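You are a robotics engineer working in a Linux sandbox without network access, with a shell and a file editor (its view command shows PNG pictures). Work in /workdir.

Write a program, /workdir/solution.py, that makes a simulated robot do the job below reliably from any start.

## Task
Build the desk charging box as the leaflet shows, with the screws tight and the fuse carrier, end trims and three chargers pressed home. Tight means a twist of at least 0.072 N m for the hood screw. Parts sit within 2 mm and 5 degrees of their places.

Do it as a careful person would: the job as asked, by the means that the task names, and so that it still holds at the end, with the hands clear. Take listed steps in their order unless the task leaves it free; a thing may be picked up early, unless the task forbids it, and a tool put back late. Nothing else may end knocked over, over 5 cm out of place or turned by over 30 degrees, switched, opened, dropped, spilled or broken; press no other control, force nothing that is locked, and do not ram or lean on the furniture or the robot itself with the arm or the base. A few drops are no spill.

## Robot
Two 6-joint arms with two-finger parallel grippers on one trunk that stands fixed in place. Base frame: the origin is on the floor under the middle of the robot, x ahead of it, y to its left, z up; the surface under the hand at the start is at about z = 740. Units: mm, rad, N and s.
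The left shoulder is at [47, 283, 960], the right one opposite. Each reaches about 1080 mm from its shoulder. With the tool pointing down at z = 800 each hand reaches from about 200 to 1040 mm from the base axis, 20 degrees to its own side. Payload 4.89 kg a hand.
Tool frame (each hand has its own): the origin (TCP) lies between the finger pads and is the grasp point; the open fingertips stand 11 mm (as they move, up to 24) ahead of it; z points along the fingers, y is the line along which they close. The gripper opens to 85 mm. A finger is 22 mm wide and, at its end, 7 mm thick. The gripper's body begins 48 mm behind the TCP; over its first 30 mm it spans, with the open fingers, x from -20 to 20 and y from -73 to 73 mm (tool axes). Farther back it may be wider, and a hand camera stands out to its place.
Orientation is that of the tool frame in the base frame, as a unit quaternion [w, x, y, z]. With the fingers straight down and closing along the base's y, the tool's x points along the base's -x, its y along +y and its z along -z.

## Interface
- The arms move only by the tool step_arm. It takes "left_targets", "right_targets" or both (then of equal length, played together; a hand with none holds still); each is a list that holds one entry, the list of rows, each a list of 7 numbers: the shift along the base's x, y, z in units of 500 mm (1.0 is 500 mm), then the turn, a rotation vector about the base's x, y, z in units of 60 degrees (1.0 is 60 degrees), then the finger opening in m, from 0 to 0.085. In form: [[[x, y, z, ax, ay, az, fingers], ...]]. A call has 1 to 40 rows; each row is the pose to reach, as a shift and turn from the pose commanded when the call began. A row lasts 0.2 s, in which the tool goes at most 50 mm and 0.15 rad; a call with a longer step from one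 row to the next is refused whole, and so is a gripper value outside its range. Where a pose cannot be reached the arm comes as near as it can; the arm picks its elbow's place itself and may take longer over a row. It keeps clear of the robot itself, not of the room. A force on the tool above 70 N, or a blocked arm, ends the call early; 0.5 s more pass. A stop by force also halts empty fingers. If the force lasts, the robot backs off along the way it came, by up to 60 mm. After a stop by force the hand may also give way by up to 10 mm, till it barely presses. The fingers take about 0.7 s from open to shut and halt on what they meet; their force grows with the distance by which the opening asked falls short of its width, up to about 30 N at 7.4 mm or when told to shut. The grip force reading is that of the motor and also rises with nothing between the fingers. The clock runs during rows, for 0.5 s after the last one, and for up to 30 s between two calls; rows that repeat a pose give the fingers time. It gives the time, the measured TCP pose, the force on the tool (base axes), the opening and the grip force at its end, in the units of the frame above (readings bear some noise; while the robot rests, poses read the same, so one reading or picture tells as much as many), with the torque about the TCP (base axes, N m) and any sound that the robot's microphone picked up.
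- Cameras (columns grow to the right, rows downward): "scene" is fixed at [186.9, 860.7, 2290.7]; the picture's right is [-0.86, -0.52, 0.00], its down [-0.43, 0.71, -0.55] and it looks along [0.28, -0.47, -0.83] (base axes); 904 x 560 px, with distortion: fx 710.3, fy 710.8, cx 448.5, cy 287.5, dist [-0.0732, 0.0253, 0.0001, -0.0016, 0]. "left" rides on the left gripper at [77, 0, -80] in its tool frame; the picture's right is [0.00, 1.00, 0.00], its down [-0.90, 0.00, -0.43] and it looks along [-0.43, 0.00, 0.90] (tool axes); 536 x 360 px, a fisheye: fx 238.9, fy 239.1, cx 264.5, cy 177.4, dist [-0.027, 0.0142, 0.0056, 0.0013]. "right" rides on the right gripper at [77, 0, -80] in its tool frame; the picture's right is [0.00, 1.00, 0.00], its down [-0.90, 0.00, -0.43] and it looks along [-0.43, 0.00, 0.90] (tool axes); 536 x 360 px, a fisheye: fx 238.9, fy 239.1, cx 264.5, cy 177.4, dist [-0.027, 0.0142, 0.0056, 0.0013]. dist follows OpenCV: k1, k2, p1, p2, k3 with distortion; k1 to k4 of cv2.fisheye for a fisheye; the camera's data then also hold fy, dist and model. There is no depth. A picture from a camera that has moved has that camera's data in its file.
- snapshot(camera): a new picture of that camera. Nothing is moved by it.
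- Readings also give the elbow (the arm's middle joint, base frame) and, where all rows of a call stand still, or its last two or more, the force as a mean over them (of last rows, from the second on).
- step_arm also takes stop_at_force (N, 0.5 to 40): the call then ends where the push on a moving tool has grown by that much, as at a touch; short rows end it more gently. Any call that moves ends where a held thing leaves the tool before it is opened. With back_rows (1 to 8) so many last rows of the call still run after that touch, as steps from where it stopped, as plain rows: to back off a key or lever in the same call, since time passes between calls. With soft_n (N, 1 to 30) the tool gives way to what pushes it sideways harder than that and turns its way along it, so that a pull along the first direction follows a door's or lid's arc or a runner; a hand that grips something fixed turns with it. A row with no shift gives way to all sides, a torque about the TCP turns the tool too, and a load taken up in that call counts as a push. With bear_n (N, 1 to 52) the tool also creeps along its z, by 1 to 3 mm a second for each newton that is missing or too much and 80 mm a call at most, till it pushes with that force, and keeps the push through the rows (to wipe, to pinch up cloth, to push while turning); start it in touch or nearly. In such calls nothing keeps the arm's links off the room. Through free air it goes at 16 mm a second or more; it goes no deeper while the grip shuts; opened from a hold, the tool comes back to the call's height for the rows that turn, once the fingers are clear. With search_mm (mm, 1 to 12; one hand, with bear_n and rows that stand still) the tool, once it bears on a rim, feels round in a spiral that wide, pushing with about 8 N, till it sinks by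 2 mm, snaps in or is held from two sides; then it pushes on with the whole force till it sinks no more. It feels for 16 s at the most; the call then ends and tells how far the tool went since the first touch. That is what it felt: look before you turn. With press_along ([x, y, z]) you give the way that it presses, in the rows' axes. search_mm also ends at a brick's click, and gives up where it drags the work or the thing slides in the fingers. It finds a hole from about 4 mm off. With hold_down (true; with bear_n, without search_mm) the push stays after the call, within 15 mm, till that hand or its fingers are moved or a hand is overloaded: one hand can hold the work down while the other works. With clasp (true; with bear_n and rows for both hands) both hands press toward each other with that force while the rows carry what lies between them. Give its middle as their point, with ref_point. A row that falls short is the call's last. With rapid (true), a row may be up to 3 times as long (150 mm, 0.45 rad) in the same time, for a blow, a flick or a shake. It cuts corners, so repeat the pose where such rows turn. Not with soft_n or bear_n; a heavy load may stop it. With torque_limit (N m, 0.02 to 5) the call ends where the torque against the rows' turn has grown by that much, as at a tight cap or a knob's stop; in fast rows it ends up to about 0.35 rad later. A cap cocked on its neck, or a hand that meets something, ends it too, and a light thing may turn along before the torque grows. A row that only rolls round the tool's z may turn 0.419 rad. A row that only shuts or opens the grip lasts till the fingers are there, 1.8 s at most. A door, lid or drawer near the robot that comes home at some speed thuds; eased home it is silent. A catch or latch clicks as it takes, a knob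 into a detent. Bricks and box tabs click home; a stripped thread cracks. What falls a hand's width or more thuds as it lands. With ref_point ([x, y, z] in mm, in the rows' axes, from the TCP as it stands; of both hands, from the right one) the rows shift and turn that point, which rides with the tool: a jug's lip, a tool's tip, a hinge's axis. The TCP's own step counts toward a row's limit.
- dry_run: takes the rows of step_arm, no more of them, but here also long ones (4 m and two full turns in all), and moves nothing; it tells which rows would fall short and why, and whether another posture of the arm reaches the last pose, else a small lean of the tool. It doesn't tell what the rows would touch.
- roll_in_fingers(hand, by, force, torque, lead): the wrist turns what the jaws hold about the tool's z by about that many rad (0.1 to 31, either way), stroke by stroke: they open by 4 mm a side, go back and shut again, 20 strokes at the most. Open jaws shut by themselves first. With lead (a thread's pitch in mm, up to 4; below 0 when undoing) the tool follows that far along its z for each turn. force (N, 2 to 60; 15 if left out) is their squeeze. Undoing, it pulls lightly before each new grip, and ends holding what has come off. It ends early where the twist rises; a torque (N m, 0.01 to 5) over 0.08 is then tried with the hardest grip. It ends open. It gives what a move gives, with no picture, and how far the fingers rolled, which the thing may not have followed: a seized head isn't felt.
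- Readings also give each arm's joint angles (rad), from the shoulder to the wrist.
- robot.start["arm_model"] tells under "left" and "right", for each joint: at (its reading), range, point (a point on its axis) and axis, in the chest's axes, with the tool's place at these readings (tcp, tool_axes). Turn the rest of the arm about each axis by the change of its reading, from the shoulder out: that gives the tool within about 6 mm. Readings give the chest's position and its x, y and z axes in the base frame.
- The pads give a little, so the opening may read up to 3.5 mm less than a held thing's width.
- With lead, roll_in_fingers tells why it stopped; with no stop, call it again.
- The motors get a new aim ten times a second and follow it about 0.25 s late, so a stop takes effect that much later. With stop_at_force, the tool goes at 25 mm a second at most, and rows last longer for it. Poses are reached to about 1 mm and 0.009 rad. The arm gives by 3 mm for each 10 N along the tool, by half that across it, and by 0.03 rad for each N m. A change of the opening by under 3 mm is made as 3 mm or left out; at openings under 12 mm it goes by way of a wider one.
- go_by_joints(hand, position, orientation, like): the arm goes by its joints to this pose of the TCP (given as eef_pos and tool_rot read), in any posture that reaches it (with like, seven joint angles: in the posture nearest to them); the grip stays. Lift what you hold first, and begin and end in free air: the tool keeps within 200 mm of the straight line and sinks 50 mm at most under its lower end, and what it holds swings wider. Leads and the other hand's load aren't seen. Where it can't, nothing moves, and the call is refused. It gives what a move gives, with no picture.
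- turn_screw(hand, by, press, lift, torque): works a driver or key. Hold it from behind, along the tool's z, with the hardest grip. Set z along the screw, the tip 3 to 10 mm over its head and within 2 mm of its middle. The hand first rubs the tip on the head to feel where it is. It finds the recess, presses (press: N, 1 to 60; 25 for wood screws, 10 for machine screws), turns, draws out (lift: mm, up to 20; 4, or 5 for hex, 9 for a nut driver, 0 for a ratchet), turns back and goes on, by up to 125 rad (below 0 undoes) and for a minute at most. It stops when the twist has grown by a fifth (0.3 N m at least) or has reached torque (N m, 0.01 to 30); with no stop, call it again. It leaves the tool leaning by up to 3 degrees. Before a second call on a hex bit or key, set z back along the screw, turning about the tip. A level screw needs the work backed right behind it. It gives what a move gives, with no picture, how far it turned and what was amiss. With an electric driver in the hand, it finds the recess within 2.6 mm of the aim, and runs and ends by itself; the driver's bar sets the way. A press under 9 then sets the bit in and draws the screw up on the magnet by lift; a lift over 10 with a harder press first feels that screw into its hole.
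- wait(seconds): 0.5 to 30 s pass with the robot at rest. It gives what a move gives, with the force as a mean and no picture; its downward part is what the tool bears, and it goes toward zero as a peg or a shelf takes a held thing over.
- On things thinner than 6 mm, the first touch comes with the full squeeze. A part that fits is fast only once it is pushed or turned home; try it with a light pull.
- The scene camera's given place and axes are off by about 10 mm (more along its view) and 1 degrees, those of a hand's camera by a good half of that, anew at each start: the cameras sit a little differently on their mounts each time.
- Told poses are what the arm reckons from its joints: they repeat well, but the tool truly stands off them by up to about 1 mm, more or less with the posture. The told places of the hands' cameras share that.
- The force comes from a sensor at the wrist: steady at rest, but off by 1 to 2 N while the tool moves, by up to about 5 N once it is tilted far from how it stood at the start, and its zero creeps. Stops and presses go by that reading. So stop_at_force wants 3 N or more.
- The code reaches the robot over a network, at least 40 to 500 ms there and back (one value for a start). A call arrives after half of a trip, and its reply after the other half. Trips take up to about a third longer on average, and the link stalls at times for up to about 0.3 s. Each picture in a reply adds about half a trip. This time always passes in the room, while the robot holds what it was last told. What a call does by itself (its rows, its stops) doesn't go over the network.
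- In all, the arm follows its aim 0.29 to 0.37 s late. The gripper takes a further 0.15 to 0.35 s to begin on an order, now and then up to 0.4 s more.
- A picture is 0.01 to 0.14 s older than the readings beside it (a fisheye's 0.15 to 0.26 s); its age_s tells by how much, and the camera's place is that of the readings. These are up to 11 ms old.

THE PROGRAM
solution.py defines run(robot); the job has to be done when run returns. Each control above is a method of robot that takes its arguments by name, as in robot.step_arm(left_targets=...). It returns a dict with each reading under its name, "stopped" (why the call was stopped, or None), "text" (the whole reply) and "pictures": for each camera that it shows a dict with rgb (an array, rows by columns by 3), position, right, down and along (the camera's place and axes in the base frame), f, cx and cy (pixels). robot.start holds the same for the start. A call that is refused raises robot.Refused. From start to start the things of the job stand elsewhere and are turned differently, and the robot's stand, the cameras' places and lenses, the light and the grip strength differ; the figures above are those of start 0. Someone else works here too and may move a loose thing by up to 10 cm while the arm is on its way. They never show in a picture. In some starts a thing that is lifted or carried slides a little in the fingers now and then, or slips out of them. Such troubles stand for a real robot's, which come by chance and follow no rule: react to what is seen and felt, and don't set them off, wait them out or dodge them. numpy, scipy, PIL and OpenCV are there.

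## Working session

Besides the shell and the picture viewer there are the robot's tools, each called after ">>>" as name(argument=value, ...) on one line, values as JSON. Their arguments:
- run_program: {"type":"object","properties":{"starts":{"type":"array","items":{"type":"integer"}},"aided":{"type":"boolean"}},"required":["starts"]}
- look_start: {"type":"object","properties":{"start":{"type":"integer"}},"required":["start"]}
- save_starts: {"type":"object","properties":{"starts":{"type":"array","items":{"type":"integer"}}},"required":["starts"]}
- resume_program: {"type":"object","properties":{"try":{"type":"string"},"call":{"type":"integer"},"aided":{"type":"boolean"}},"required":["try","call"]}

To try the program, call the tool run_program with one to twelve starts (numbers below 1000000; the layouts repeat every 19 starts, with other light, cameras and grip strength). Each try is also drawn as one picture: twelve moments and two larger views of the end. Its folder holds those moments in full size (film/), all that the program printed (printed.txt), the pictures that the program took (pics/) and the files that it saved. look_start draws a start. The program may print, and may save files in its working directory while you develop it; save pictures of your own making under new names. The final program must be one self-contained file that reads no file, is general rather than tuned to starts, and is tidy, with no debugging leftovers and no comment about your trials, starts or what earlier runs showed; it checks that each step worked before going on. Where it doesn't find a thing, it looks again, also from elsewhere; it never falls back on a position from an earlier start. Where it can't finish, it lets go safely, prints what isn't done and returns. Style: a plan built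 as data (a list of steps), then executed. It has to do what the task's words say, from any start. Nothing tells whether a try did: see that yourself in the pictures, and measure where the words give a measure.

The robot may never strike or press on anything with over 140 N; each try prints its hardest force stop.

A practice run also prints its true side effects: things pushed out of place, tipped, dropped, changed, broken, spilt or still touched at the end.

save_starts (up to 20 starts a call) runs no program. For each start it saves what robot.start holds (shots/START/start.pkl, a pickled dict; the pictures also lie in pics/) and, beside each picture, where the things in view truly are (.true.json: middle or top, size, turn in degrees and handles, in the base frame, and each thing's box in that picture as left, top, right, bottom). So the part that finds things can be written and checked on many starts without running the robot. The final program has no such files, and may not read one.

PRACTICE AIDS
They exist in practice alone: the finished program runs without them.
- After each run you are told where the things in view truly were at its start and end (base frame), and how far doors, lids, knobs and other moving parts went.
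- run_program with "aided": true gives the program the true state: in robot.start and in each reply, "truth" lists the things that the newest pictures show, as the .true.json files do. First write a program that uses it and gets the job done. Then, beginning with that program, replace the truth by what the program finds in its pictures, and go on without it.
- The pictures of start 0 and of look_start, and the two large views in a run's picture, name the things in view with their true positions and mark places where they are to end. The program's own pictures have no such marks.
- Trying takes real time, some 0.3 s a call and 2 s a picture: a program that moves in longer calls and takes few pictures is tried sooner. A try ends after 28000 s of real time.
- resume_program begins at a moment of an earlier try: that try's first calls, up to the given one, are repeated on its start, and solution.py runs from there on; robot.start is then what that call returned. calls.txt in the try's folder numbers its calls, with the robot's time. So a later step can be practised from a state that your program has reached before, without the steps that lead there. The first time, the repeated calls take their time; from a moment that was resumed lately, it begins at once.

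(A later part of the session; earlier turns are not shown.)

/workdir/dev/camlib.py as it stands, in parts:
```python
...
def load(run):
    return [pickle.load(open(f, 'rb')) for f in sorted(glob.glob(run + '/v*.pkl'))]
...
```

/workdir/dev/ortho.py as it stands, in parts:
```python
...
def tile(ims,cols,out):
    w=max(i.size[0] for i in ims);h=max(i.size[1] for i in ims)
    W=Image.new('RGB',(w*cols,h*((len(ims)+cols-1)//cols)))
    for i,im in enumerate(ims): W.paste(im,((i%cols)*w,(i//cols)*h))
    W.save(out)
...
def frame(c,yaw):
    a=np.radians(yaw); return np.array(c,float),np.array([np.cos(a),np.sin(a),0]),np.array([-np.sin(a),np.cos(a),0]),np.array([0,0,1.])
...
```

```bash
cd /workdir; mkdir -p src; python3 - <<'E'
import pickle, numpy as np
S,by=pickle.load(open('dev/grip_S.pkl','rb'))
PM=np.array([77,0,-80.]); k=42.65/41.58
S=PM+(S-PM)*k
for s in S: print('    ((%.2f, %.2f, %.2f), (%.2f, %.2f, %.2f)),'%tuple(s.ravel()))
E
cat > src/a_geometry.py <<'E'
"""Builds the desk charging box with two arms and their hand cameras.

Lengths are in mm, forces in N, and poses are 4 x 4 matrices in the base frame unless a name says otherwise.
"""
import itertools
from dataclasses import dataclass, field

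import cv2
import numpy as np
from scipy import ndimage
from scipy.spatial.transform import Rotation

TABLE = 740.0
BOARD = 752.0
X, Y, Z = np.eye(3)


class Trouble(Exception):
    """A step did not work out."""


# ---------------------------------------------------------------- geometry

def unit(v):
    v = np.asarray(v, float)
    return v / (np.linalg.norm(v, axis=-1, keepdims=True) + 1e-12)


def pose(rotation=None, position=(0, 0, 0)):
    result = np.eye(4)
    if rotation is not None:
        result[:3, :3] = rotation
    result[:3, 3] = position
    return result


def shift(x=0.0, y=0.0, z=0.0):
    return pose(None, (x, y, z))


def turn(axis, degrees):
    return pose(Rotation.from_rotvec(unit(axis) * np.radians(degrees)).as_matrix())


def inverse(frame):
    return pose(frame[:3, :3].T, -frame[:3, :3].T @ frame[:3, 3])


def carry(frame, points):
    return np.asarray(points, float) @ frame[:3, :3].T + frame[:3, 3]


def moved(frame, offset):
    return pose(frame[:3, :3], frame[:3, 3] + offset)


def twist(six):
    return pose(Rotation.from_rotvec(six[3:6]).as_matrix(), six[:3])


def rotation_vector(frame):
    return Rotation.from_matrix(frame[:3, :3]).as_rotvec()


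def gap(a, b):
    """Distance in mm and angle in degrees between two poses."""
    relative = inverse(a) @ b
    return np.linalg.norm(relative[:3, 3]), np.degrees(np.linalg.norm(rotation_vector(relative)))


def between(a, b, share):
    swing = Rotation.from_rotvec(share * rotation_vector(b @ inverse(a))).as_matrix()
    return pose(swing @ a[:3, :3], a[:3, 3] + share * (b[:3, 3] - a[:3, 3]))


def heading(frame):
    return np.degrees(np.arctan2(frame[1, 0], frame[0, 0]))


def tilt(frame):
    return np.degrees(np.arccos(np.clip(frame[2, 2], -1, 1)))


def flat(x, y, z, degrees):
    return shift(x, y, z) @ turn(Z, degrees)


def grid(*axes):
    return np.stack(np.meshgrid(*axes, indexing="ij"), -1)


DOWN = turn(Y, 180)


class Boxes:
    """A set of oriented boxes, used for lines of sight and for clearance."""

    def __init__(self, centres=(), axes=(), halves=()):
        self.centres = np.reshape(centres, (-1, 3)).astype(float)
        self.axes = np.reshape(axes, (-1, 3, 3)).astype(float)
        self.halves = np.reshape(halves, (-1, 3)).astype(float)

    @classmethod
    def spanning(cls, spans):
        spans = np.array([span[:6] for span in spans], float).reshape(-1, 3, 2)
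        return cls(spans.mean(2), np.tile(np.eye(3), (len(spans), 1, 1)), abs(spans[..., 1] - spans[..., 0]) / 2)

    @classmethod
    def union(cls, sets):
        sets = [cls(), *sets]
        return cls(*(np.concatenate([getattr(s, name) for s in sets]) for name in ("centres", "axes", "halves")))

    def __len__(self):
        return len(self.centres)

    def at(self, frame):
        return Boxes(carry(frame, self.centres), frame[:3, :3] @ self.axes, self.halves)

    def grown(self, margin):
        return Boxes(self.centres, self.axes, self.halves + margin)

    def only(self, chosen):
        return Boxes(self.centres[chosen], self.axes[chosen], self.halves[chosen])

    def corners(self):
        signs = np.array(list(itertools.product((-1, 1), repeat=3)))
        return self.centres[:, None] + np.einsum("bij,bkj->bki", self.axes, signs * self.halves[:, None])

    def distances(self, points):
        """Signed distance of each point from each box."""
        local = abs(np.einsum("pbi,bij->pbj", np.reshape(points, (-1, 1, 3)) - self.centres, self.axes)) - self.halves
        return np.linalg.norm(np.maximum(local, 0), axis=2) + np.minimum(local.max(2), 0)

    def hide(self, eye, points):
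        """Tells for each point whether a box lies between it and the eye."""
        hidden = np.zeros(len(points), bool)
        if not len(self) or not len(points):
            return hidden
        rays = (points - eye).astype(np.float32)
        directions = unit(rays)
        toward = self.centres - eye
        reach, radius = np.linalg.norm(toward, axis=1), np.linalg.norm(self.halves, axis=1)
        grazing = np.where(reach > radius, np.sqrt(np.maximum(reach ** 2 - radius ** 2, 0)), -np.inf)
        ray, box = np.nonzero(directions @ toward.T >= grazing)
        start = -np.einsum("bi,bij->bj", toward, self.axes)[box]
        step = np.einsum("ni,nij->nj", rays[ray], self.axes[box])
        step = 1 / np.where(abs(step) < 1e-9, 1e-9, step)
        middle, width = -start * step, self.halves[box] * abs(step)
        enter, leave = (middle - width).max(1), (middle + width).min(1)
        hidden[ray[(enter < leave) & (enter < 1) & (leave > 0)]] = True
        return hidden

    def clearance(self, other, enough=30.0):
        """A lower bound on the distance to the other boxes (negative where they overlap), from separating axes."""
        if not len(self) or not len(other):
            return enough
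        near = other.distances(self.centres) - np.linalg.norm(self.halves, axis=1)[:, None] < enough
        i, j = np.nonzero(near)
        if not len(i):
            return enough
        a, b = self.axes[i].transpose(0, 2, 1), other.axes[j].transpose(0, 2, 1)
        crossed = np.cross(a[:, :, None], b[:, None]).reshape(-1, 9, 3)
        length = np.linalg.norm(crossed, axis=2, keepdims=True)
        crossed = np.where(length > 0.05, crossed / np.maximum(length, 0.05), a[:, :1])
        normals = np.concatenate([a, b, crossed], 1)
        apart = abs(normals @ (other.centres[j] - self.centres[i])[..., None])
        apart -= abs(normals @ self.axes[i]) @ self.halves[i][..., None]
        apart -= abs(normals @ other.axes[j]) @ other.halves[j][..., None]
        return min(enough, apart[..., 0].max(1).min())
E
```

```text
    ((-10.47, -42.52, 8.56), (-10.98, -42.70, -25.15)),
    ((6.09, -42.75, 11.10), (-7.25, -42.64, 10.74)),
    ((6.85, -56.18, -24.09), (6.61, -56.26, -10.51)),
    ((11.64, -71.70, -60.52), (11.57, -74.27, -41.25)),
    ((6.93, -67.37, -33.45), (6.55, -61.84, -31.09)),
    ((-11.57, -61.55, -43.37), (-12.17, -60.54, -53.89)),
    ((16.73, -35.98, -59.97), (16.34, -40.77, -54.45)),
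    ((9.68, -14.77, -48.42), (9.55, -8.23, -48.36)),
    ((9.72, -6.63, -48.79), (9.63, -2.34, -49.91)),
    ((11.74, -73.31, -37.34), (11.68, -71.34, -35.29)),
    ((11.67, -69.12, -34.50), (11.72, -65.51, -35.17)),
    ((11.70, -56.06, -32.46), (11.84, -54.21, -29.66)),
    ((-11.05, -43.12, -26.33), (-10.74, -45.39, -26.49)),
    ((6.81, -56.18, -1.98), (7.11, -54.70, 2.39)),
```

```bash
cd /workdir; cat > src/b_shape.py <<'E'


class Shape:
    """A part's look: coloured boxes, patches painted on them and round holes in faces that look up."""

    def __init__(self, solids, paints=(), rings=(), twins=(), spacing=1.5):
        self.boxes = Boxes.spanning(solids)
        corners = self.boxes.corners().reshape(-1, 3)
        self.low, self.high = corners.min(0), corners.max(0)
        self.middle, self.radius = (self.low + self.high) / 2, np.linalg.norm(self.high - self.low) / 2
        self.hull = Boxes(self.middle, np.eye(3), (self.high - self.low) / 2)
        self.twins = [np.eye(4), *twins]
        self.spacing = spacing
        self.colours = sorted({item[6] for item in (*solids, *paints)})
        self.items = [(np.sort(np.reshape(item[:6], (3, 2))), 1 + self.colours.index(item[6]), index >= len(solids))
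                      for index, item in enumerate((*solids, *paints))]
        self._trace_edges(rings)
        self._cover_faces(rings)

    def _label(self, points):
        labels = np.zeros(points.shape[:-1], int)
        for span, colour, is_paint in self.items:
            inside = ((points > span[:, 0]) & (points < span[:, 1])).all(-1)
            labels[inside & (labels > 0) if is_paint else inside] = colour
        return labels

    @staticmethod
    def _steps(span, spacing):
        count = max(1, round((span[1] - span[0]) / spacing))
        return span[0] + (np.arange(count) + 0.5) * (span[1] - span[0]) / count

    def _trace_edges(self, rings):
        points, alongs, outs, marks = [], [], [], []
        for axis in range(3):
            u, v = np.eye(3)[(axis + 1) % 3], np.eye(3)[(axis + 2) % 3]
            around = np.array([u + v, v - u, -u - v, u - v])
            found = np.concatenate([
                grid(*[self._steps(span[k], self.spacing) if k == axis else span[k] for k in range(3)]).reshape(-1, 3)
                for span, _, _ in self.items])
            cell = np.where(np.arange(3) == axis, self.spacing, 0.01)
            found = found[np.unique(np.round(found / cell), axis=0, return_index=True)[1]]
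            labels = self._label(found[:, None] + 0.05 * around)
            filled = (labels > 0).sum(1)
            mixed = labels.max(1) != np.where(labels > 0, labels, 99).min(1)
            real = (filled % 2 == 1) | ((filled == 2) & mixed)
            points.append(found[real])
            alongs.append(np.tile(np.eye(3)[axis], (real.sum(), 1)))
            outs.append(unit((labels[real] == 0) @ around))
            marks.append(np.where(mixed, 2.0, np.where(filled == 3, 0.4, 1.0))[real])
        for x, y, z, radius in rings:
            angle = np.linspace(0, 2 * np.pi, 14, endpoint=False)
            spoke = np.stack([np.cos(angle), np.sin(angle), 0 * angle], 1)
            points.append((x, y, z) + radius * spoke)
            alongs.append(np.cross(Z, spoke))
            outs.append(np.tile(Z, (len(angle), 1)))
            marks.append(np.ones(len(angle)))
        self.points, self.alongs, self.outs, self.marks = map(np.concatenate, (points, alongs, outs, marks))

    def _cover_faces(self, rings):
        points, normals = [], []
        for (span, _, _), axis, side in itertools.product(self.items, range(3), range(2)):
            found = grid(*[span[k, side:side + 1] if k == axis else self._steps(span[k], 2.5 * self.spacing)
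                           for k in range(3)]).reshape(-1, 3)
            points.append(found)
            normals.append(np.tile(np.eye(3)[axis] * (2 * side - 1), (len(found), 1)))
        points, normals = np.concatenate(points), np.concatenate(normals)
        labels = self._label(points - 0.05 * normals)
        bare = (labels > 0) & (self._label(points + 0.05 * normals) == 0)
        for x, y, z, radius in rings:
            bare &= np.linalg.norm(points - (x, y, z), axis=1) > radius + 1
        self.skin, self.normals, self.tints = points[bare], normals[bare], labels[bare] - 1

    def apart(self, a, b):
        """How far two poses of this shape are apart, as far as can be told."""
        return min((gap(a @ twin, b) for twin in self.twins), key=lambda pair: pair[0] + pair[1])


def finger_reach(opening):
    """How far the fingertips stand ahead of the TCP."""
    return np.sqrt(57.5 ** 2 - (opening / 2 - 5.7) ** 2) - 33.0


def finger_boxes(opening):
    inner, tip = opening / 2, finger_reach(opening)
    spans = []
    for side in (-1, 1):
        spans += [(-11, 11, side * inner, side * (inner + 7.5), tip - 37.5, tip),
                  (-7.5, 7.5, side * (inner + 7.5), side * (inner + 13.6), tip - 42, tip - 8),
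                  (-19.5, 19.5, side * inner, side * (inner + 15), tip - 62, tip - 39),
                  (-13.5, 13.5, side * (inner + 15), side * (inner + 32), tip - 62, tip - 44)]
    return Boxes.spanning(spans)


def hand_boxes(opening):
    width = max(opening / 2 + 32, 56)
    return Boxes.union([finger_boxes(opening), Boxes.spanning([
        (-20, 20, -width, width, -90, -48), (-38, 38, -45, 45, -160, -74), (38, 96, -20, 20, -116, -72)])])
E
cat > src/d_camera.py <<'E'


# ---------------------------------------------------------------- hand cameras

MOUNT = shift(77, 0, -80) @ turn(Y, -25.47) @ turn(Z, 90)

# Straight pieces of one open finger's outline in the tool frame; the other finger mirrors them.
FINGER_OUTLINE = np.array([
    ((-10.47, -42.52, 8.56), (-10.98, -42.70, -25.15)), ((6.09, -42.75, 11.10), (-7.25, -42.64, 10.74)),
    ((6.85, -56.18, -24.09), (6.61, -56.26, -10.51)), ((11.64, -71.70, -60.52), (11.57, -74.27, -41.25)),
    ((6.93, -67.37, -33.45), (6.55, -61.84, -31.09)), ((-11.57, -61.55, -43.37), (-12.17, -60.54, -53.89)),
    ((16.73, -35.98, -59.97), (16.34, -40.77, -54.45)), ((9.68, -14.77, -48.42), (9.55, -8.23, -48.36)),
    ((9.72, -6.63, -48.79), (9.63, -2.34, -49.91)), ((11.74, -73.31, -37.34), (11.68, -71.34, -35.29)),
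    ((11.67, -69.12, -34.50), (11.72, -65.51, -35.17)), ((11.70, -56.06, -32.46), (11.84, -54.21, -29.66)),
    ((-11.05, -43.12, -26.33), (-10.74, -45.39, -26.49)), ((6.81, -56.18, -1.98), (7.11, -54.70, 2.39))])


def sample(image, pixels):
    pixels = np.asarray(pixels, np.float32)
    count = pixels.size // 2
    padded = np.resize(pixels.reshape(-1, 2), (count // 1024 + 1, 1024, 2))
    values = cv2.remap(image, padded, None, cv2.INTER_LINEAR, borderMode=cv2.BORDER_REPLICATE)
    return values.reshape(-1, *image.shape[2:])[:count].reshape(*pixels.shape[:-1], *image.shape[2:])


class Lens:
    """The fisheye model."""

    def __init__(self, picture):
        self.focal = np.array([picture["f"], picture["fy"]])
        self.centre = np.array([picture["cx"], picture["cy"]])
        self.terms = np.array(picture["dist"], float)
        self.size = np.array(picture["rgb"].shape[1::-1])

    def _stretch(self, angle):
        square = angle * angle
        k = self.terms
        return 1 + square * (k[0] + square * (k[1] + square * (k[2] + square * k[3])))

    def project(self, points):
        radius = np.hypot(points[..., 0], points[..., 1]) + 1e-9
        angle = np.arctan2(radius, points[..., 2])
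        return points[..., :2] * (angle * self._stretch(angle) / radius)[..., None] * self.focal + self.centre

    def rays(self, pixels):
        plane = (np.asarray(pixels, float) - self.centre) / self.focal
        radius = np.hypot(plane[..., 0], plane[..., 1]) + 1e-9
        angle = radius
        for _ in range(6):
            angle = radius / self._stretch(angle)
        return np.concatenate([plane * (np.sin(angle) / radius)[..., None], np.cos(angle)[..., None]], -1)

    def covers(self, pixels, margin=3):
        inside = ((pixels > margin) & (pixels < self.size - 1 - margin)).all(-1)
        return inside & (np.linalg.norm(pixels - self.centre, axis=-1) < self.centre[0] - margin)

    def line(self, points, alongs):
        """Pixels of edge points, the edge's unit normals there, and the pixels that 1 mm of it covers."""
        pixels = self.project(points)
        step = (self.project(points + 0.1 * alongs) - pixels) * 10
        length = np.linalg.norm(step, axis=-1) + 1e-9
        return pixels, np.stack([step[..., 1], -step[..., 0]], -1) / length[..., None], length

    def slope(self, points, normals):
        """How the pixel moves along each normal when the point moves."""
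        pixels = self.project(points)
        return np.stack([((self.project(points + 0.01 * axis) - pixels) * normals).sum(-1) * 100
                         for axis in np.eye(3)], -1)


def profiles(image, pixels, normals, reach):
    """The picture's values and their slope along short lines across edges, in steps of half a pixel."""
    offsets = np.arange(-reach - 2, reach + 2.1, 0.5)
    line = pixels[:, None] + normals[:, None] * offsets[:, None]
    beside = normals[:, None, ::-1] * (1.0, -1.0)
    values = (sample(image, line - beside) + sample(image, line) + sample(image, line + beside)) / 3
    slope = ndimage.gaussian_filter1d(values, 1.3, axis=1, order=1, truncate=3) * 2
    return offsets[3:-3], values[:, 3:-3], slope[:, 3:-3]


def peaks(offsets, strength):
    """Sub-pixel places of the local maxima in each row, with their heights (0 where there is none)."""
    before, here, after = strength[:, :-2], strength[:, 1:-1], strength[:, 2:]
    fine = np.clip((before - after) / (2 * (before - 2 * here + after) - 1e-9), -0.5, 0.5)
    return offsets[1:-1] + 0.5 * fine, np.where((here >= before) & (here > after), here, 0)


def find_mount(pictures):
    """The camera's true pose in the tool frame, from the outline of the open fingers."""
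    lens = Lens(pictures[0])
    grey = np.max([picture["rgb"].mean(2) for picture in pictures], axis=0).astype(np.float32)
    counts = np.maximum(2, np.linalg.norm(np.diff(FINGER_OUTLINE, axis=1)[:, 0], axis=1) / 1.5).astype(int)
    points = np.concatenate([np.linspace(a, b, n) for (a, b), n in zip(FINGER_OUTLINE, counts)])
    alongs = np.repeat(unit(FINGER_OUTLINE[:, 1] - FINGER_OUTLINE[:, 0]), counts, axis=0)
    points, alongs = np.r_[points, points * (1, -1, 1)], np.r_[alongs, alongs * (-1, 1, -1)]
    points, alongs = carry(inverse(MOUNT), points), alongs @ MOUNT[:3, :3]
    slopes = np.dstack(np.gradient(cv2.GaussianBlur(grey, (0, 0), 2.5))[::-1])
    trials = grid(np.arange(-18, 18.1, 1.5), np.arange(-18, 18.1, 1.5), np.arange(-24, 24.1, 2)).reshape(-1, 3)
    pixels = lens.project(points[::3] - trials[:, None])
    normals = lens.line(points[::3], alongs[::3])[1]
    votes = np.clip((sample(slopes, pixels) * normals).sum(2), -8, 8) * lens.covers(pixels)
    error, swell = shift(*trials[votes.sum(1).argmax()]), 0.0
    for reach in (6, 5, 4, 3, 2, 2, 2, 2):
        seen = carry(inverse(error), points)
        pixels, normals, _ = lens.line(seen, alongs @ error[:3, :3])
        offsets, _, slope = profiles(grey, pixels, normals, reach)
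        places, heights = peaks(offsets, slope)
        miss = places[np.arange(len(places)), heights.argmax(1)] - swell
        weight = (heights.max(1) > 4) * lens.covers(pixels) / (1 + (miss * 5 / reach) ** 2)
        pull = lens.slope(seen, normals)
        rows = np.c_[-pull, -np.cross(seen, pull), np.ones(len(pull))]
        stiffness = np.diag([0, 0, 0, 100, 100, 100, 0.1])
        state = np.r_[np.zeros(3), rotation_vector(error), swell]
        step = np.linalg.solve(rows.T @ (rows * weight[:, None]) + stiffness + 1e-6 * np.eye(7),
                               rows.T @ (weight * miss) - stiffness @ state)
        error, swell = error @ twist(step), swell + step[6]
    if np.mean(weight > 0.4) < 0.45:
        raise Trouble("the fingers' outline is not clear in the hand camera")
    return MOUNT @ error
E
cat > dev/lib.py <<'E'
"""loads src/*.py into one namespace, plus offline helpers"""
import glob, pickle, os, json, time
for _f in sorted(glob.glob('/workdir/src/*.py')):
    exec(compile(open(_f).read(), _f, 'exec'))
from PIL import Image, ImageDraw
np.set_printoptions(suppress=True, linewidth=170, precision=2)
def tile(ims, cols, out='/workdir/pics/a.png'):
    ims=[Image.fromarray(i) if isinstance(i,np.ndarray) else i for i in ims]
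    w=max(i.size[0] for i in ims);h=max(i.size[1] for i in ims)
    W=Image.new('RGB',(w*cols,h*((len(ims)+cols-1)//cols)))
    for i,im in enumerate(ims): W.paste(im,((i%cols)*w,(i//cols)*h))
    W.save(out)
E
python3 - <<'E'
import sys; sys.path.insert(0,'/workdir/dev')
from lib import *
S,by=pickle.load(open('/workdir/dev/grip_S.pkl','rb'))
print(MOUNT); D=[];t=time.time()
for s in range(39):
    d=pickle.load(open(f'/workdir/shots/{s}/start.pkl','rb'))
    for h in ('left','right'):
        e=inverse(MOUNT)@find_mount([d['pictures'][h]]); x=np.r_[e[:3,3],np.degrees(rotation_vector(e))]
        o=by[f'{s}{h[0]}'][:6]*[1.026,1.026,1.026,57.3,57.3,57.3]; D.append(np.r_[x-o,x])
D=np.array(D); print(D.mean(0),'\n',D.std(0),'\n',abs(D).max(0),(time.time()-t)/78)
E
```

```text
[[  0.    -0.9   -0.43  77.  ]
 [  1.     0.     0.     0.  ]
 [  0.    -0.43   0.9  -80.  ]
 [  0.     0.     0.     1.  ]]
[ 0.   -0.03  0.02 -0.03  0.    0.    0.4   0.57 -0.32 -0.11  0.19  0.01] 
 [0.05 0.02 0.02 0.02 0.02 0.01 3.47 3.1  5.99 0.31 0.35 0.32] 
 [ 0.19  0.11  0.06  0.08  0.07  0.04  9.24  7.3  13.91  0.86  1.15  0.67] 0.14567501117021608
```

```bash
cd /workdir; cat > src/e_fit.py <<'E'


# ---------------------------------------------------------------- fitting shapes to pictures

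class View:
    """One picture of a hand camera, with where it was taken from and what of the robot stood in it."""

    def __init__(self, picture, tool, mount, white, screens):
        self.lens = Lens(picture)
        self.tool = tool
        self.camera = tool @ mount
        self.eye = self.camera[:3, 3]
        self.into = inverse(self.camera)
        self.image = picture["rgb"].astype(np.float32)
        self.white = np.asarray(white, np.float32)
        self.screens = screens

    def project(self, points):
        return self.lens.project(carry(self.into, points))

    def rays(self, pixels):
        return self.lens.rays(pixels) @ self.camera[:3, :3].T

    def sees(self, points, others=None):
        seen = self.lens.covers(self.project(points))
        for boxes in (self.screens, others):
            if boxes is not None:
                seen[seen] = ~boxes.hide(self.eye, points[seen])
        return seen

    def colours(self, points):
        """Colours at these points, scaled so that the table reads (1, 1, 1)."""
        return sample(self.image, self.project(points)) / self.white


def visible_edges(shape, place, view, others):
    eye = carry(inverse(place), view.eye)
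    lifted = shape.points + 0.25 * shape.outs
    chosen = np.flatnonzero(view.sees(carry(place, lifted), others))
    return chosen[~shape.boxes.hide(eye, lifted[chosen])]


def edge_candidates(shape, place, view, chosen, reach):
    """Picture edges near the shape's projected edges: their offsets in pixels and their contrast."""
    relative = view.into @ place
    pixels, normals, length = view.lens.line(carry(relative, shape.points[chosen]),
                                             shape.alongs[chosen] @ relative[:3, :3].T)
    offsets, values, slope = profiles(view.image, pixels, normals, reach)
    places, heights = peaks(offsets, np.linalg.norm(slope, axis=2))
    contrast = heights / (1.2 + 0.012 * values[:, 1:-1].mean(2))
    weight = np.minimum(1, length * shape.spacing / 2) * shape.marks[chosen]
    return pixels, normals, places, contrast ** 2 / (contrast ** 2 + 4), weight


FREE = (20, 20, 20, 0.5, 0.5, 0.5)
LYING = (20, 20, 0.02, 1e-4, 1e-4, 0.5)


def refine(shape, place, views, others=None, slack=FREE, axes=None, reaches=(5, 3, 2, 1.5)):
    """Moves the shape onto the pictures' edges. slack tells how freely, along and about the given axes."""
    first = place
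    axes = np.eye(3) if axes is None else axes[:3, :3]
    stiffness = np.diag(1 / np.square(slack)) * 2
    for reach in reaches:
        data = []
        for view in views:
            chosen = visible_edges(shape, place, view, others)
            if len(chosen) > 3:
                data.append((view, chosen, *edge_candidates(shape, place, view, chosen, reach)))
        if not data:
            break
        for spread in (0.6 * reach, 0.4 * reach, 0.3 * reach):
            pivot = pose(axes, carry(place, shape.middle))
            drift = inverse(pivot) @ place @ inverse(first) @ pivot
            system, target = stiffness.copy(), -stiffness @ np.r_[drift[:3, 3], rotation_vector(drift)]
            for view, chosen, pixels, normals, places, quality, weight in data:
                points = carry(place, shape.points[chosen])
                seen = carry(view.into, points)
                misses = places - ((view.lens.project(seen) - pixels) * normals).sum(1)[:, None]
                trust = quality / (1 + (misses / spread) ** 2) ** 2
                best = (np.arange(len(trust)), trust.argmax(1))
                pull = view.lens.slope(seen, normals) @ view.into[:3, :3] @ axes
                rows = np.c_[pull, np.cross((points - pivot[:3, 3]) @ axes, pull)]
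                system += rows.T @ (rows * (weight * trust[best])[:, None])
                target += rows.T @ (weight * trust[best] * misses[best])
            place = pivot @ twist(np.linalg.solve(system, target)) @ inverse(pivot) @ place
    return place


def edge_support(shape, place, views, others=None):
    """The share of the shape's visible edges that the pictures show, and how much edge was in sight."""
    found = total = 0.0
    for view in views:
        chosen = visible_edges(shape, place, view, others)
        if len(chosen):
            _, _, places, quality, weight = edge_candidates(shape, place, view, chosen, 2)
            found += weight @ (quality * np.exp(-(places / 1.2) ** 2)).max(1)
            total += weight.sum()
    return found / (total + 5), total
E
cat > src/c_parts.py <<'E'
E
cat >> dev/lib.py <<'E'
def q2R(q): return Rotation.from_quat([q[1], q[2], q[3], q[0]]).as_matrix()
def table_white(pics):
    px=np.concatenate([p['rgb'][20:200:3,90:440:3].reshape(-1,3) for p in pics]).astype(float)
    ch=px/px.sum(1,keepdims=True).clip(1); ok=(abs(ch-1/3).max(1)<0.06)&(px.mean(1)>70)
    return np.median(px[ok],0)
def old_views(run):
    V=[pickle.load(open(f,'rb')) for f in sorted(glob.glob(f'/workdir/runs/{run}/v*.pkl'))]
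    out=[None]*len(V)
    for h in ('left','right'):
        ids=[i for i,v in enumerate(V) if v['cam']==h]
        if not ids: continue
        m=find_mount([V[i]['pic'] for i in ids[:4]]); w=table_white([V[i]['pic'] for i in ids])
        for i in ids:
            p=V[i]['pic']; R=Rotation.from_matrix(np.column_stack([p['right'],p['down'],p['along']])).as_matrix()@MOUNT[:3,:3].T
            T=pose(R,V[i]['p']); out[i]=View(p,T,m,w,hand_boxes(85).grown(1).at(T)); out[i].truth=V[i]['truth']; out[i].hand=h
    return out
class Zoom:
    def __init__(s, view, P, half, size=420, gain=1, gamma=1, up=None):
        w=unit(np.asarray(P,float)-view.eye); r=unit(np.cross(w,up if up is not None else (Z if abs(w[2])<.97 else X))); u=np.cross(r,w)
        s.view=view; s.P=np.asarray(P,float); s.r=r; s.u=u; s.w=w; s.k=size/2/half; s.size=size
        t=(np.arange(size)+.5-size/2)/s.k; G=s.P+t[None,:,None]*r-t[:,None,None]*u; uv=view.project(G).astype(np.float32)
        im=cv2.remap(view.image,uv[...,0],uv[...,1],cv2.INTER_CUBIC)
        s.im=Image.fromarray((255*np.clip(im*gain/255,0,1)**gamma).astype(np.uint8)); s.d=ImageDraw.Draw(s.im)
    def px(s,Q):
        d=np.asarray(Q,float)-s.view.eye; q=s.view.eye+d*((s.P-s.view.eye)@s.w/(d@s.w))[...,None]-s.P
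        return np.stack([q@s.r,-q@s.u],-1)*s.k+s.size/2
    def shape(s,shape,T,others=None,col=(0,255,0)):
        for x,y in s.px(carry(T,shape.points[visible_edges(shape,T,s.view,others)])): s.d.rectangle([x-1,y-1,x,y],fill=col)
        return s
    def text(s,t): s.d.text((3,3),str(t),fill=(255,255,0)); return s
def ortho(view,T,xr,yr,k=8,gain=1,gamma=1,step=5,label=''):
    xs=np.arange(xr[0],xr[1],1/k)+.5/k; ys=np.arange(yr[1],yr[0],-1/k)-.5/k
    G=carry(T,np.stack(np.broadcast_arrays(xs[None],ys[:,None],0.),-1)); uv=view.project(G).astype(np.float32)
    im=Image.fromarray((255*np.clip(cv2.remap(view.image,uv[...,0],uv[...,1],cv2.INTER_CUBIC)*gain/255,0,1)**gamma).astype(np.uint8)); d=ImageDraw.Draw(im,'RGBA')
    for x in np.arange(np.ceil(xr[0]/step)*step,xr[1],step): u=(x-xr[0])*k; d.line([(u,0),(u,len(ys))],fill=(255,255,0,45)); d.text((u+1,0),'%g'%x,fill=(255,255,0,255))
    for y in np.arange(np.ceil(yr[0]/step)*step,yr[1],step): v=(yr[1]-y)*k; d.line([(0,v),(len(xs),v)],fill=(255,255,0,45)); d.text((0,v+1),'%g'%y,fill=(255,255,0,255))
    d.text((30,12),label,fill=(0,255,255,255)); return im
def desc(T): return 'p %s yaw %.1f tilt %.1f'%(T[:3,3].round(1),heading(T),tilt(T))
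E
python3 - <<'E'
import sys; sys.path.insert(0,'/workdir/dev')
from lib import *
V=old_views('004_start0')
ims=[]
for P,ids,g in [((676,358,775),(17,18,13,12),1),((918,203,768),(28,29,30,57),1),((769,297,775),(22,23,24,25),1.3)]:
    for i in ids: ims.append(Zoom(V[i],P,42,380,g).text(i).im)
tile(ims,4)
E
```

```text
(no output)
```

View /workdir/pics/a.png

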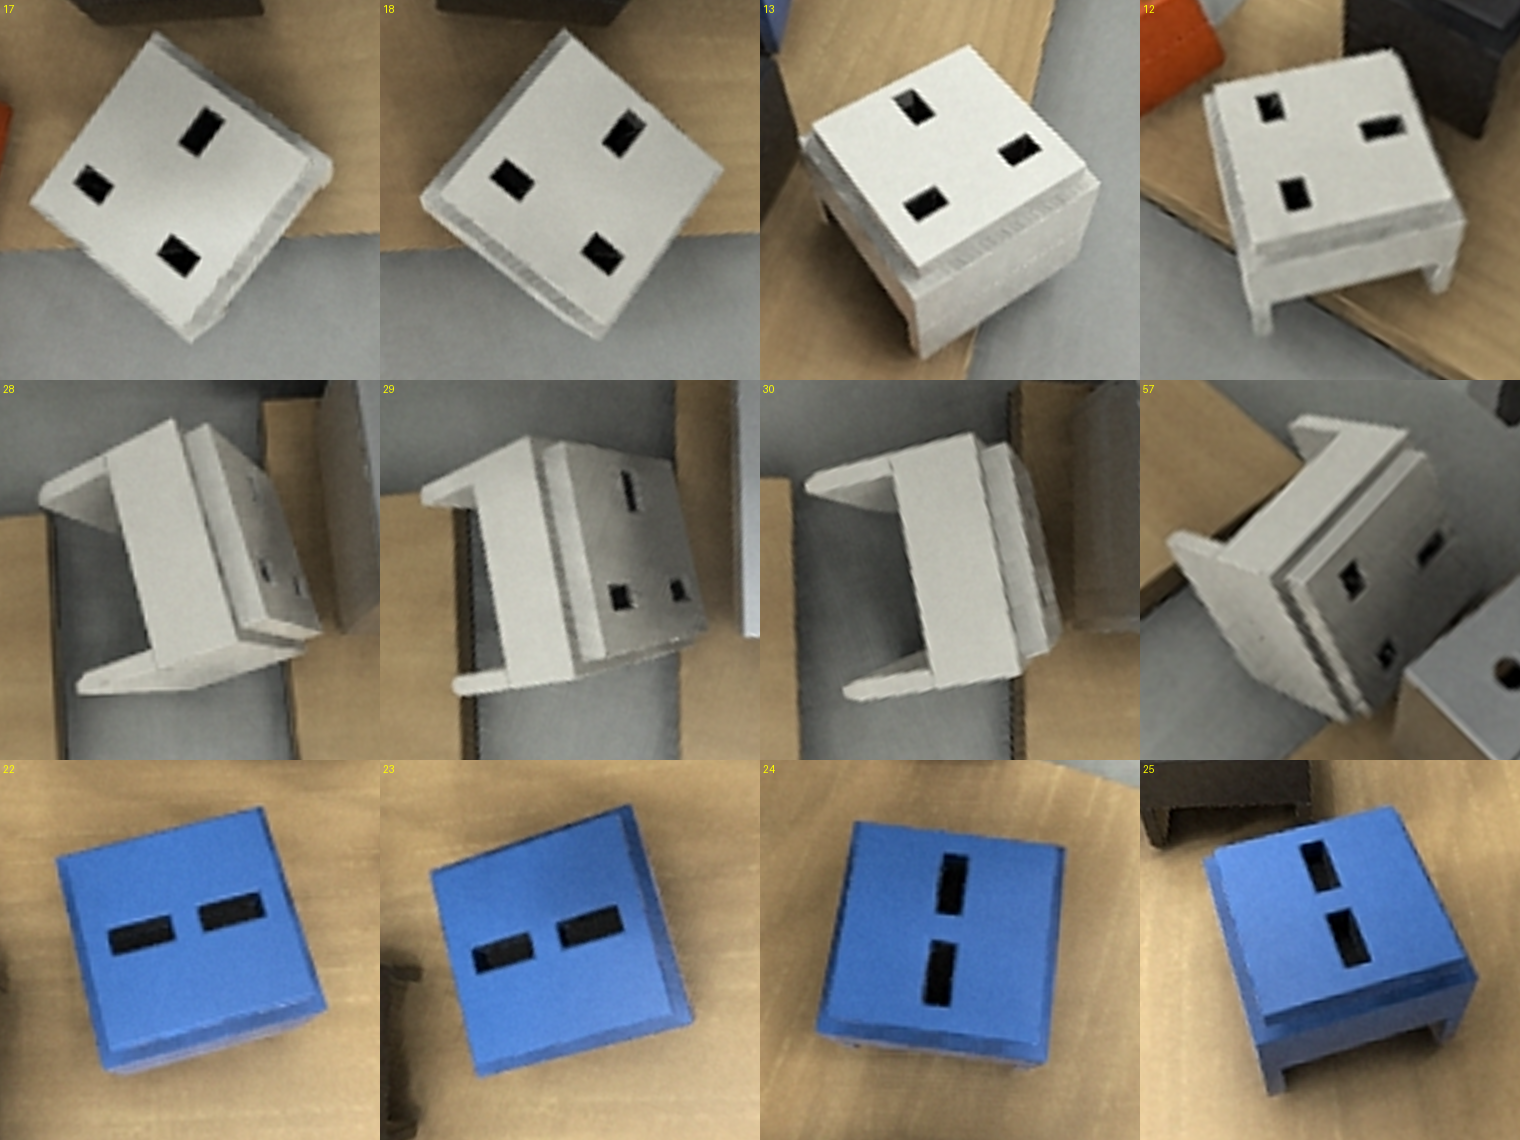

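```bash
cd /workdir; cat > dev/parfit.py <<'E'
from lib import *
def parfit(make, par, inst, free=None, steps=(1,.5,.25,.12), slack=FREE):
    """inst: list of [T, views]"""
    par=dict(par)
    def score(p):
        s=make(**p); tot=0;n=0
        for T,vs in inst:
            a,b=edge_support(s,T,vs); tot+=a*b; n+=b
        return tot/n
    for st in steps:
        s=make(**par)
        for it in inst: it[0]=refine(s,it[0],it[1],slack=slack,reaches=(4,2,1.5) if st>=1 else (2,1.5))
        best=score(par)
        for k in (free or par):
            for sg in (1,-1):
                ok=False
                for _ in range(4):
                    q=dict(par); q[k]+=sg*st; sc=score(q)
                    if sc>best+1e-4: best=sc; par=q; ok=True
                    else: break
                if ok: break
    s=make(**par)
    for it in inst: it[0]=refine(s,it[0],it[1],slack=slack,reaches=(2,1.5))
    print({k:round(v,2) for k,v in par.items()},round(best,3))
    for T,vs in inst: print('  ',desc(T))
    return s
def best_of(s,Ts,vs,**k):
    R=[refine(s,T,vs,reaches=(10,6,4,2),**k) for T in Ts]; sc=[edge_support(s,T,vs)[0] for T in R]; return R[int(np.argmax(sc))]
E
cd dev; python3 - <<'E'
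from parfit import *
V=old_views('004_start0'); g=lambda *i:[V[k] for k in i]
def module(c,bx,by,lt,lh,bh,fx,fy,h): return [(-bx,bx,-by,by,lh,bh,c),(-bx,bx,-by,-by+lt,0,lh,c),(-bx,bx,by-lt,by,0,lh,c),(-fx,fx,-fy,fy,bh,h,c)]
base=dict(bx=22.5,by=22.5,lt=3,lh=21,bh=36,fx=20.5,fy=20.5,h=41)
def socket(ew,e0,e1,l0,l1,m0,m1,**b):
    h=b['h']; return Shape(module('white',**b),[(-ew,ew,e0,e1,h-.3,h,'dark'),(l0,l1,m0,m1,h-.3,h,'dark'),(-l1,-l0,m0,m1,h-.3,h,'dark')])
par=dict(base,ew=2.3,e0=7,e1=15.4,l0=7.7,l1=14.5,m0=-13.4,m1=-8.8); s=socket(**par)
inst=[]
for c,y,vs in [((676,358,752),-128,g(16,17,18,13,12,14)),((924,361,752),-175,g(31,32,33,28,29))]:
    inst.append([best_of(s,[flat(*c,y+k) for k in (0,90,180,270)],vs),vs])
vs=g(28,29,30,57,58,25)
inst.append([best_of(s,[shift(918,203,768)@turn(Z,a)@turn(Y,63)@turn(Z,k)@shift(z=-20.5) for a in (-105,-90,-75,-60) for k in (0,90,180,270)],vs),vs])
s=parfit(socket,par,inst)
ims=[Zoom(v,carry(T,s.middle),42,380).shape(s,T).im for T,vs in inst for v in vs[:1]+vs[3:4]]
def usb(u0,u1,w,**b):
    h=b['h']; return Shape(module('blue',**b),[(u0,u1,-w,w,h-.3,h,'dark'),(-u1,-u0,-w,w,h-.3,h,'dark')])
inst=[[flat(769,297,752,105),g(22,23,24,25,19,20,26)]]
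s=parfit(usb,dict(base,u0=3,u1=15,w=2.5),inst); T,vs=inst[0]
ims+=[Zoom(vs[3],carry(T,s.middle),42,380).shape(s,T).im]
def switch(rx,ry,rh,**b): return Shape(module('black',**b)+[(-rx,rx,-ry,ry,b['h'],rh,'red')])
inst=[[flat(744,365,752,-91),g(19,20,21,22,23,16,17)]]
s=parfit(switch,dict(base,rx=8,ry=13,rh=45),inst); T,vs=inst[0]
ims+=[Zoom(vs[3],carry(T,s.middle),42,380,2).shape(s,T).im]
for i in (13,14,15,16): ims.append(Zoom(V[i],(685,438,761),38,380).text(i).im)
for i in (25,26,27,22): ims.append(Zoom(V[i],(797,226,756),28,380).text(i).im)
tile(ims,4)
E
```

```text
Traceback (most recent call last):
  File "<stdin>", line 13, in <module>
  File "/workdir/dev/parfit.py", line 13, in parfit
    best=score(par)
  File "/workdir/dev/parfit.py", line 9, in score
    return tot/n
           ~~~^~
ZeroDivisionError: float division by zero
```

View /workdir/pics/a.png

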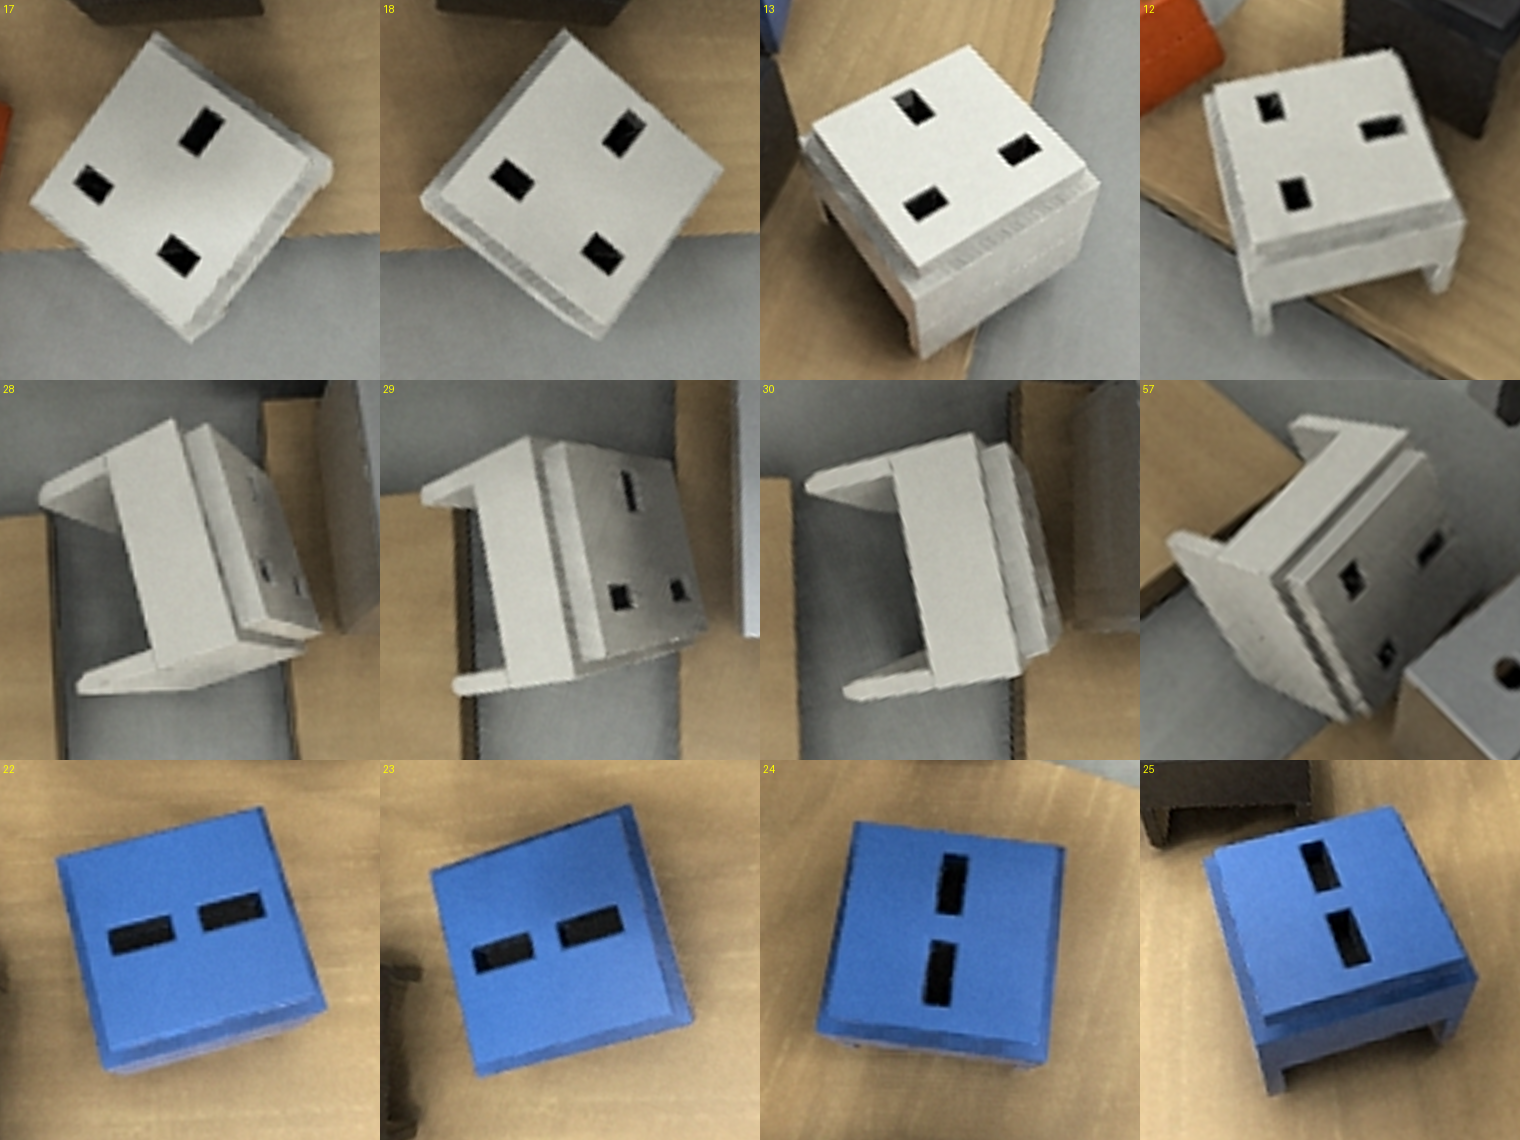

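```bash
cd /workdir; python3 - <<'E'
s=open('src/b_shape.py').read()
i=s.index('def hand_boxes')
s=s[:i]+'''def gripper_boxes(opening):
    width = max(opening / 2 + 32, 56)
    return Boxes.union([finger_boxes(opening),
                        Boxes.spanning([(-20, 20, -width, width, -90, -48), (-38, 38, -45, 45, -160, -74)])])


def hand_boxes(opening):
    return Boxes.union([gripper_boxes(opening), Boxes.spanning([(38, 96, -20, 20, -116, -72)])])
'''
open('src/b_shape.py','w').write(s)
E
sed -i 's/hand_boxes(85)/gripper_boxes(85)/' dev/lib.py
cd dev; cat > m1.py <<'E'
from parfit import *
V=old_views('004_start0'); g=lambda *i:[V[k] for k in i]
def module(c,bx,by,lt,lh,bh,fx,fy,h): return [(-bx,bx,-by,by,lh,bh,c),(-bx,bx,-by,-by+lt,0,lh,c),(-bx,bx,by-lt,by,0,lh,c),(-fx,fx,-fy,fy,bh,h,c)]
base=dict(bx=22.5,by=22.5,lt=3,lh=21,bh=36,fx=20.5,fy=20.5,h=41)
def socket(ew,e0,e1,l0,l1,m0,m1,**b):
    h=b['h']; return Shape(module('white',**b),[(-ew,ew,e0,e1,h-.3,h,'dark'),(l0,l1,m0,m1,h-.3,h,'dark'),(-l1,-l0,m0,m1,h-.3,h,'dark')])
par=dict(base,ew=2.3,e0=7,e1=15.4,l0=7.7,l1=14.5,m0=-13.4,m1=-8.8); s=socket(**par)
inst=[]
for c,y,vs in [((676,358,752),-128,g(16,17,18,13,12,14)),((924,361,752),-175,g(31,32,33,28,29))]:
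    inst.append([best_of(s,[flat(*c,y+k) for k in (0,90,180,270)],vs),vs])
vs=g(28,29,30,57,58,25)
inst.append([best_of(s,[shift(918,203,768)@turn(Z,a)@turn(Y,63)@turn(Z,k)@shift(z=-20.5) for a in (-105,-90,-75,-60) for k in (0,90,180,270)],vs),vs])
s=parfit(socket,par,inst)
ims=[Zoom(v,carry(T,s.middle),42,380).shape(s,T).im for T,vs in inst[::2] for v in vs[3:4]]
def usb(u0,u1,w,**b):
    h=b['h']; return Shape(module('blue',**b),[(u0,u1,-w,w,h-.3,h,'dark'),(-u1,-u0,-w,w,h-.3,h,'dark')])
inst=[[flat(769,297,752,105),g(22,23,24,25,19,20,26)]]
s=parfit(usb,dict(base,u0=3,u1=15,w=2.5),inst); T,vs=inst[0]
ims+=[Zoom(vs[3],carry(T,s.middle),42,380).shape(s,T).im]
def switch(rx,ry,rh,**b): return Shape(module('black',**b)+[(-rx,rx,-ry,ry,b['h'],rh,'red')])
inst=[[flat(744,365,752,-91),g(19,20,21,22,23,16,17)]]
s=parfit(switch,dict(base,rx=8,ry=13,rh=45),inst); T,vs=inst[0]
ims+=[Zoom(vs[3],carry(T,s.middle),42,380,2).shape(s,T).im]
for i in (13,14,15,16): ims.append(Zoom(V[i],(685,438,761),38,380).text(i).im)
for i in (25,26,27,22): ims.append(Zoom(V[i],(797,226,756),28,380).text(i).im)
tile(ims,4)
E
time python3 m1.py
```

```text
{'bx': 22.5, 'by': 22.25, 'lt': 3.37, 'lh': 19.5, 'bh': 35.5, 'fx': 19.75, 'fy': 19.88, 'h': 41, 'ew': 2.42, 'e0': 6.99, 'e1': 15.77, 'l0': 7.45, 'l1': 14.75, 'm0': -12.16, 'm1': -7.43} 0.776
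   p [676.5 358.9 751.7] yaw -128.4 tilt 0.5
   p [924.5 361.5 752.3] yaw -175.3 tilt 0.1
   p [914.6 221.8 758.8] yaw -78.4 tilt 63.6
{'bx': 22.25, 'by': 22.38, 'lt': 3.5, 'lh': 20.0, 'bh': 36.24, 'fx': 19.5, 'fy': 19.5, 'h': 42, 'u0': 2.75, 'u1': 15.13, 'w': 2.62} 0.849
   p [770.  297.7 751.4] yaw 105.0 tilt 0.5
{'bx': 22.5, 'by': 22.25, 'lt': 2.88, 'lh': 19.88, 'bh': 36.13, 'fx': 19.5, 'fy': 19.5, 'h': 44.87, 'rx': 7.88, 'ry': 12.88, 'rh': 45} 0.742
   p [744.4 365.2 751.7] yaw -90.7 tilt 0.2
real	0m12.151s
user	0m12.044s
sys	0m0.281s
```

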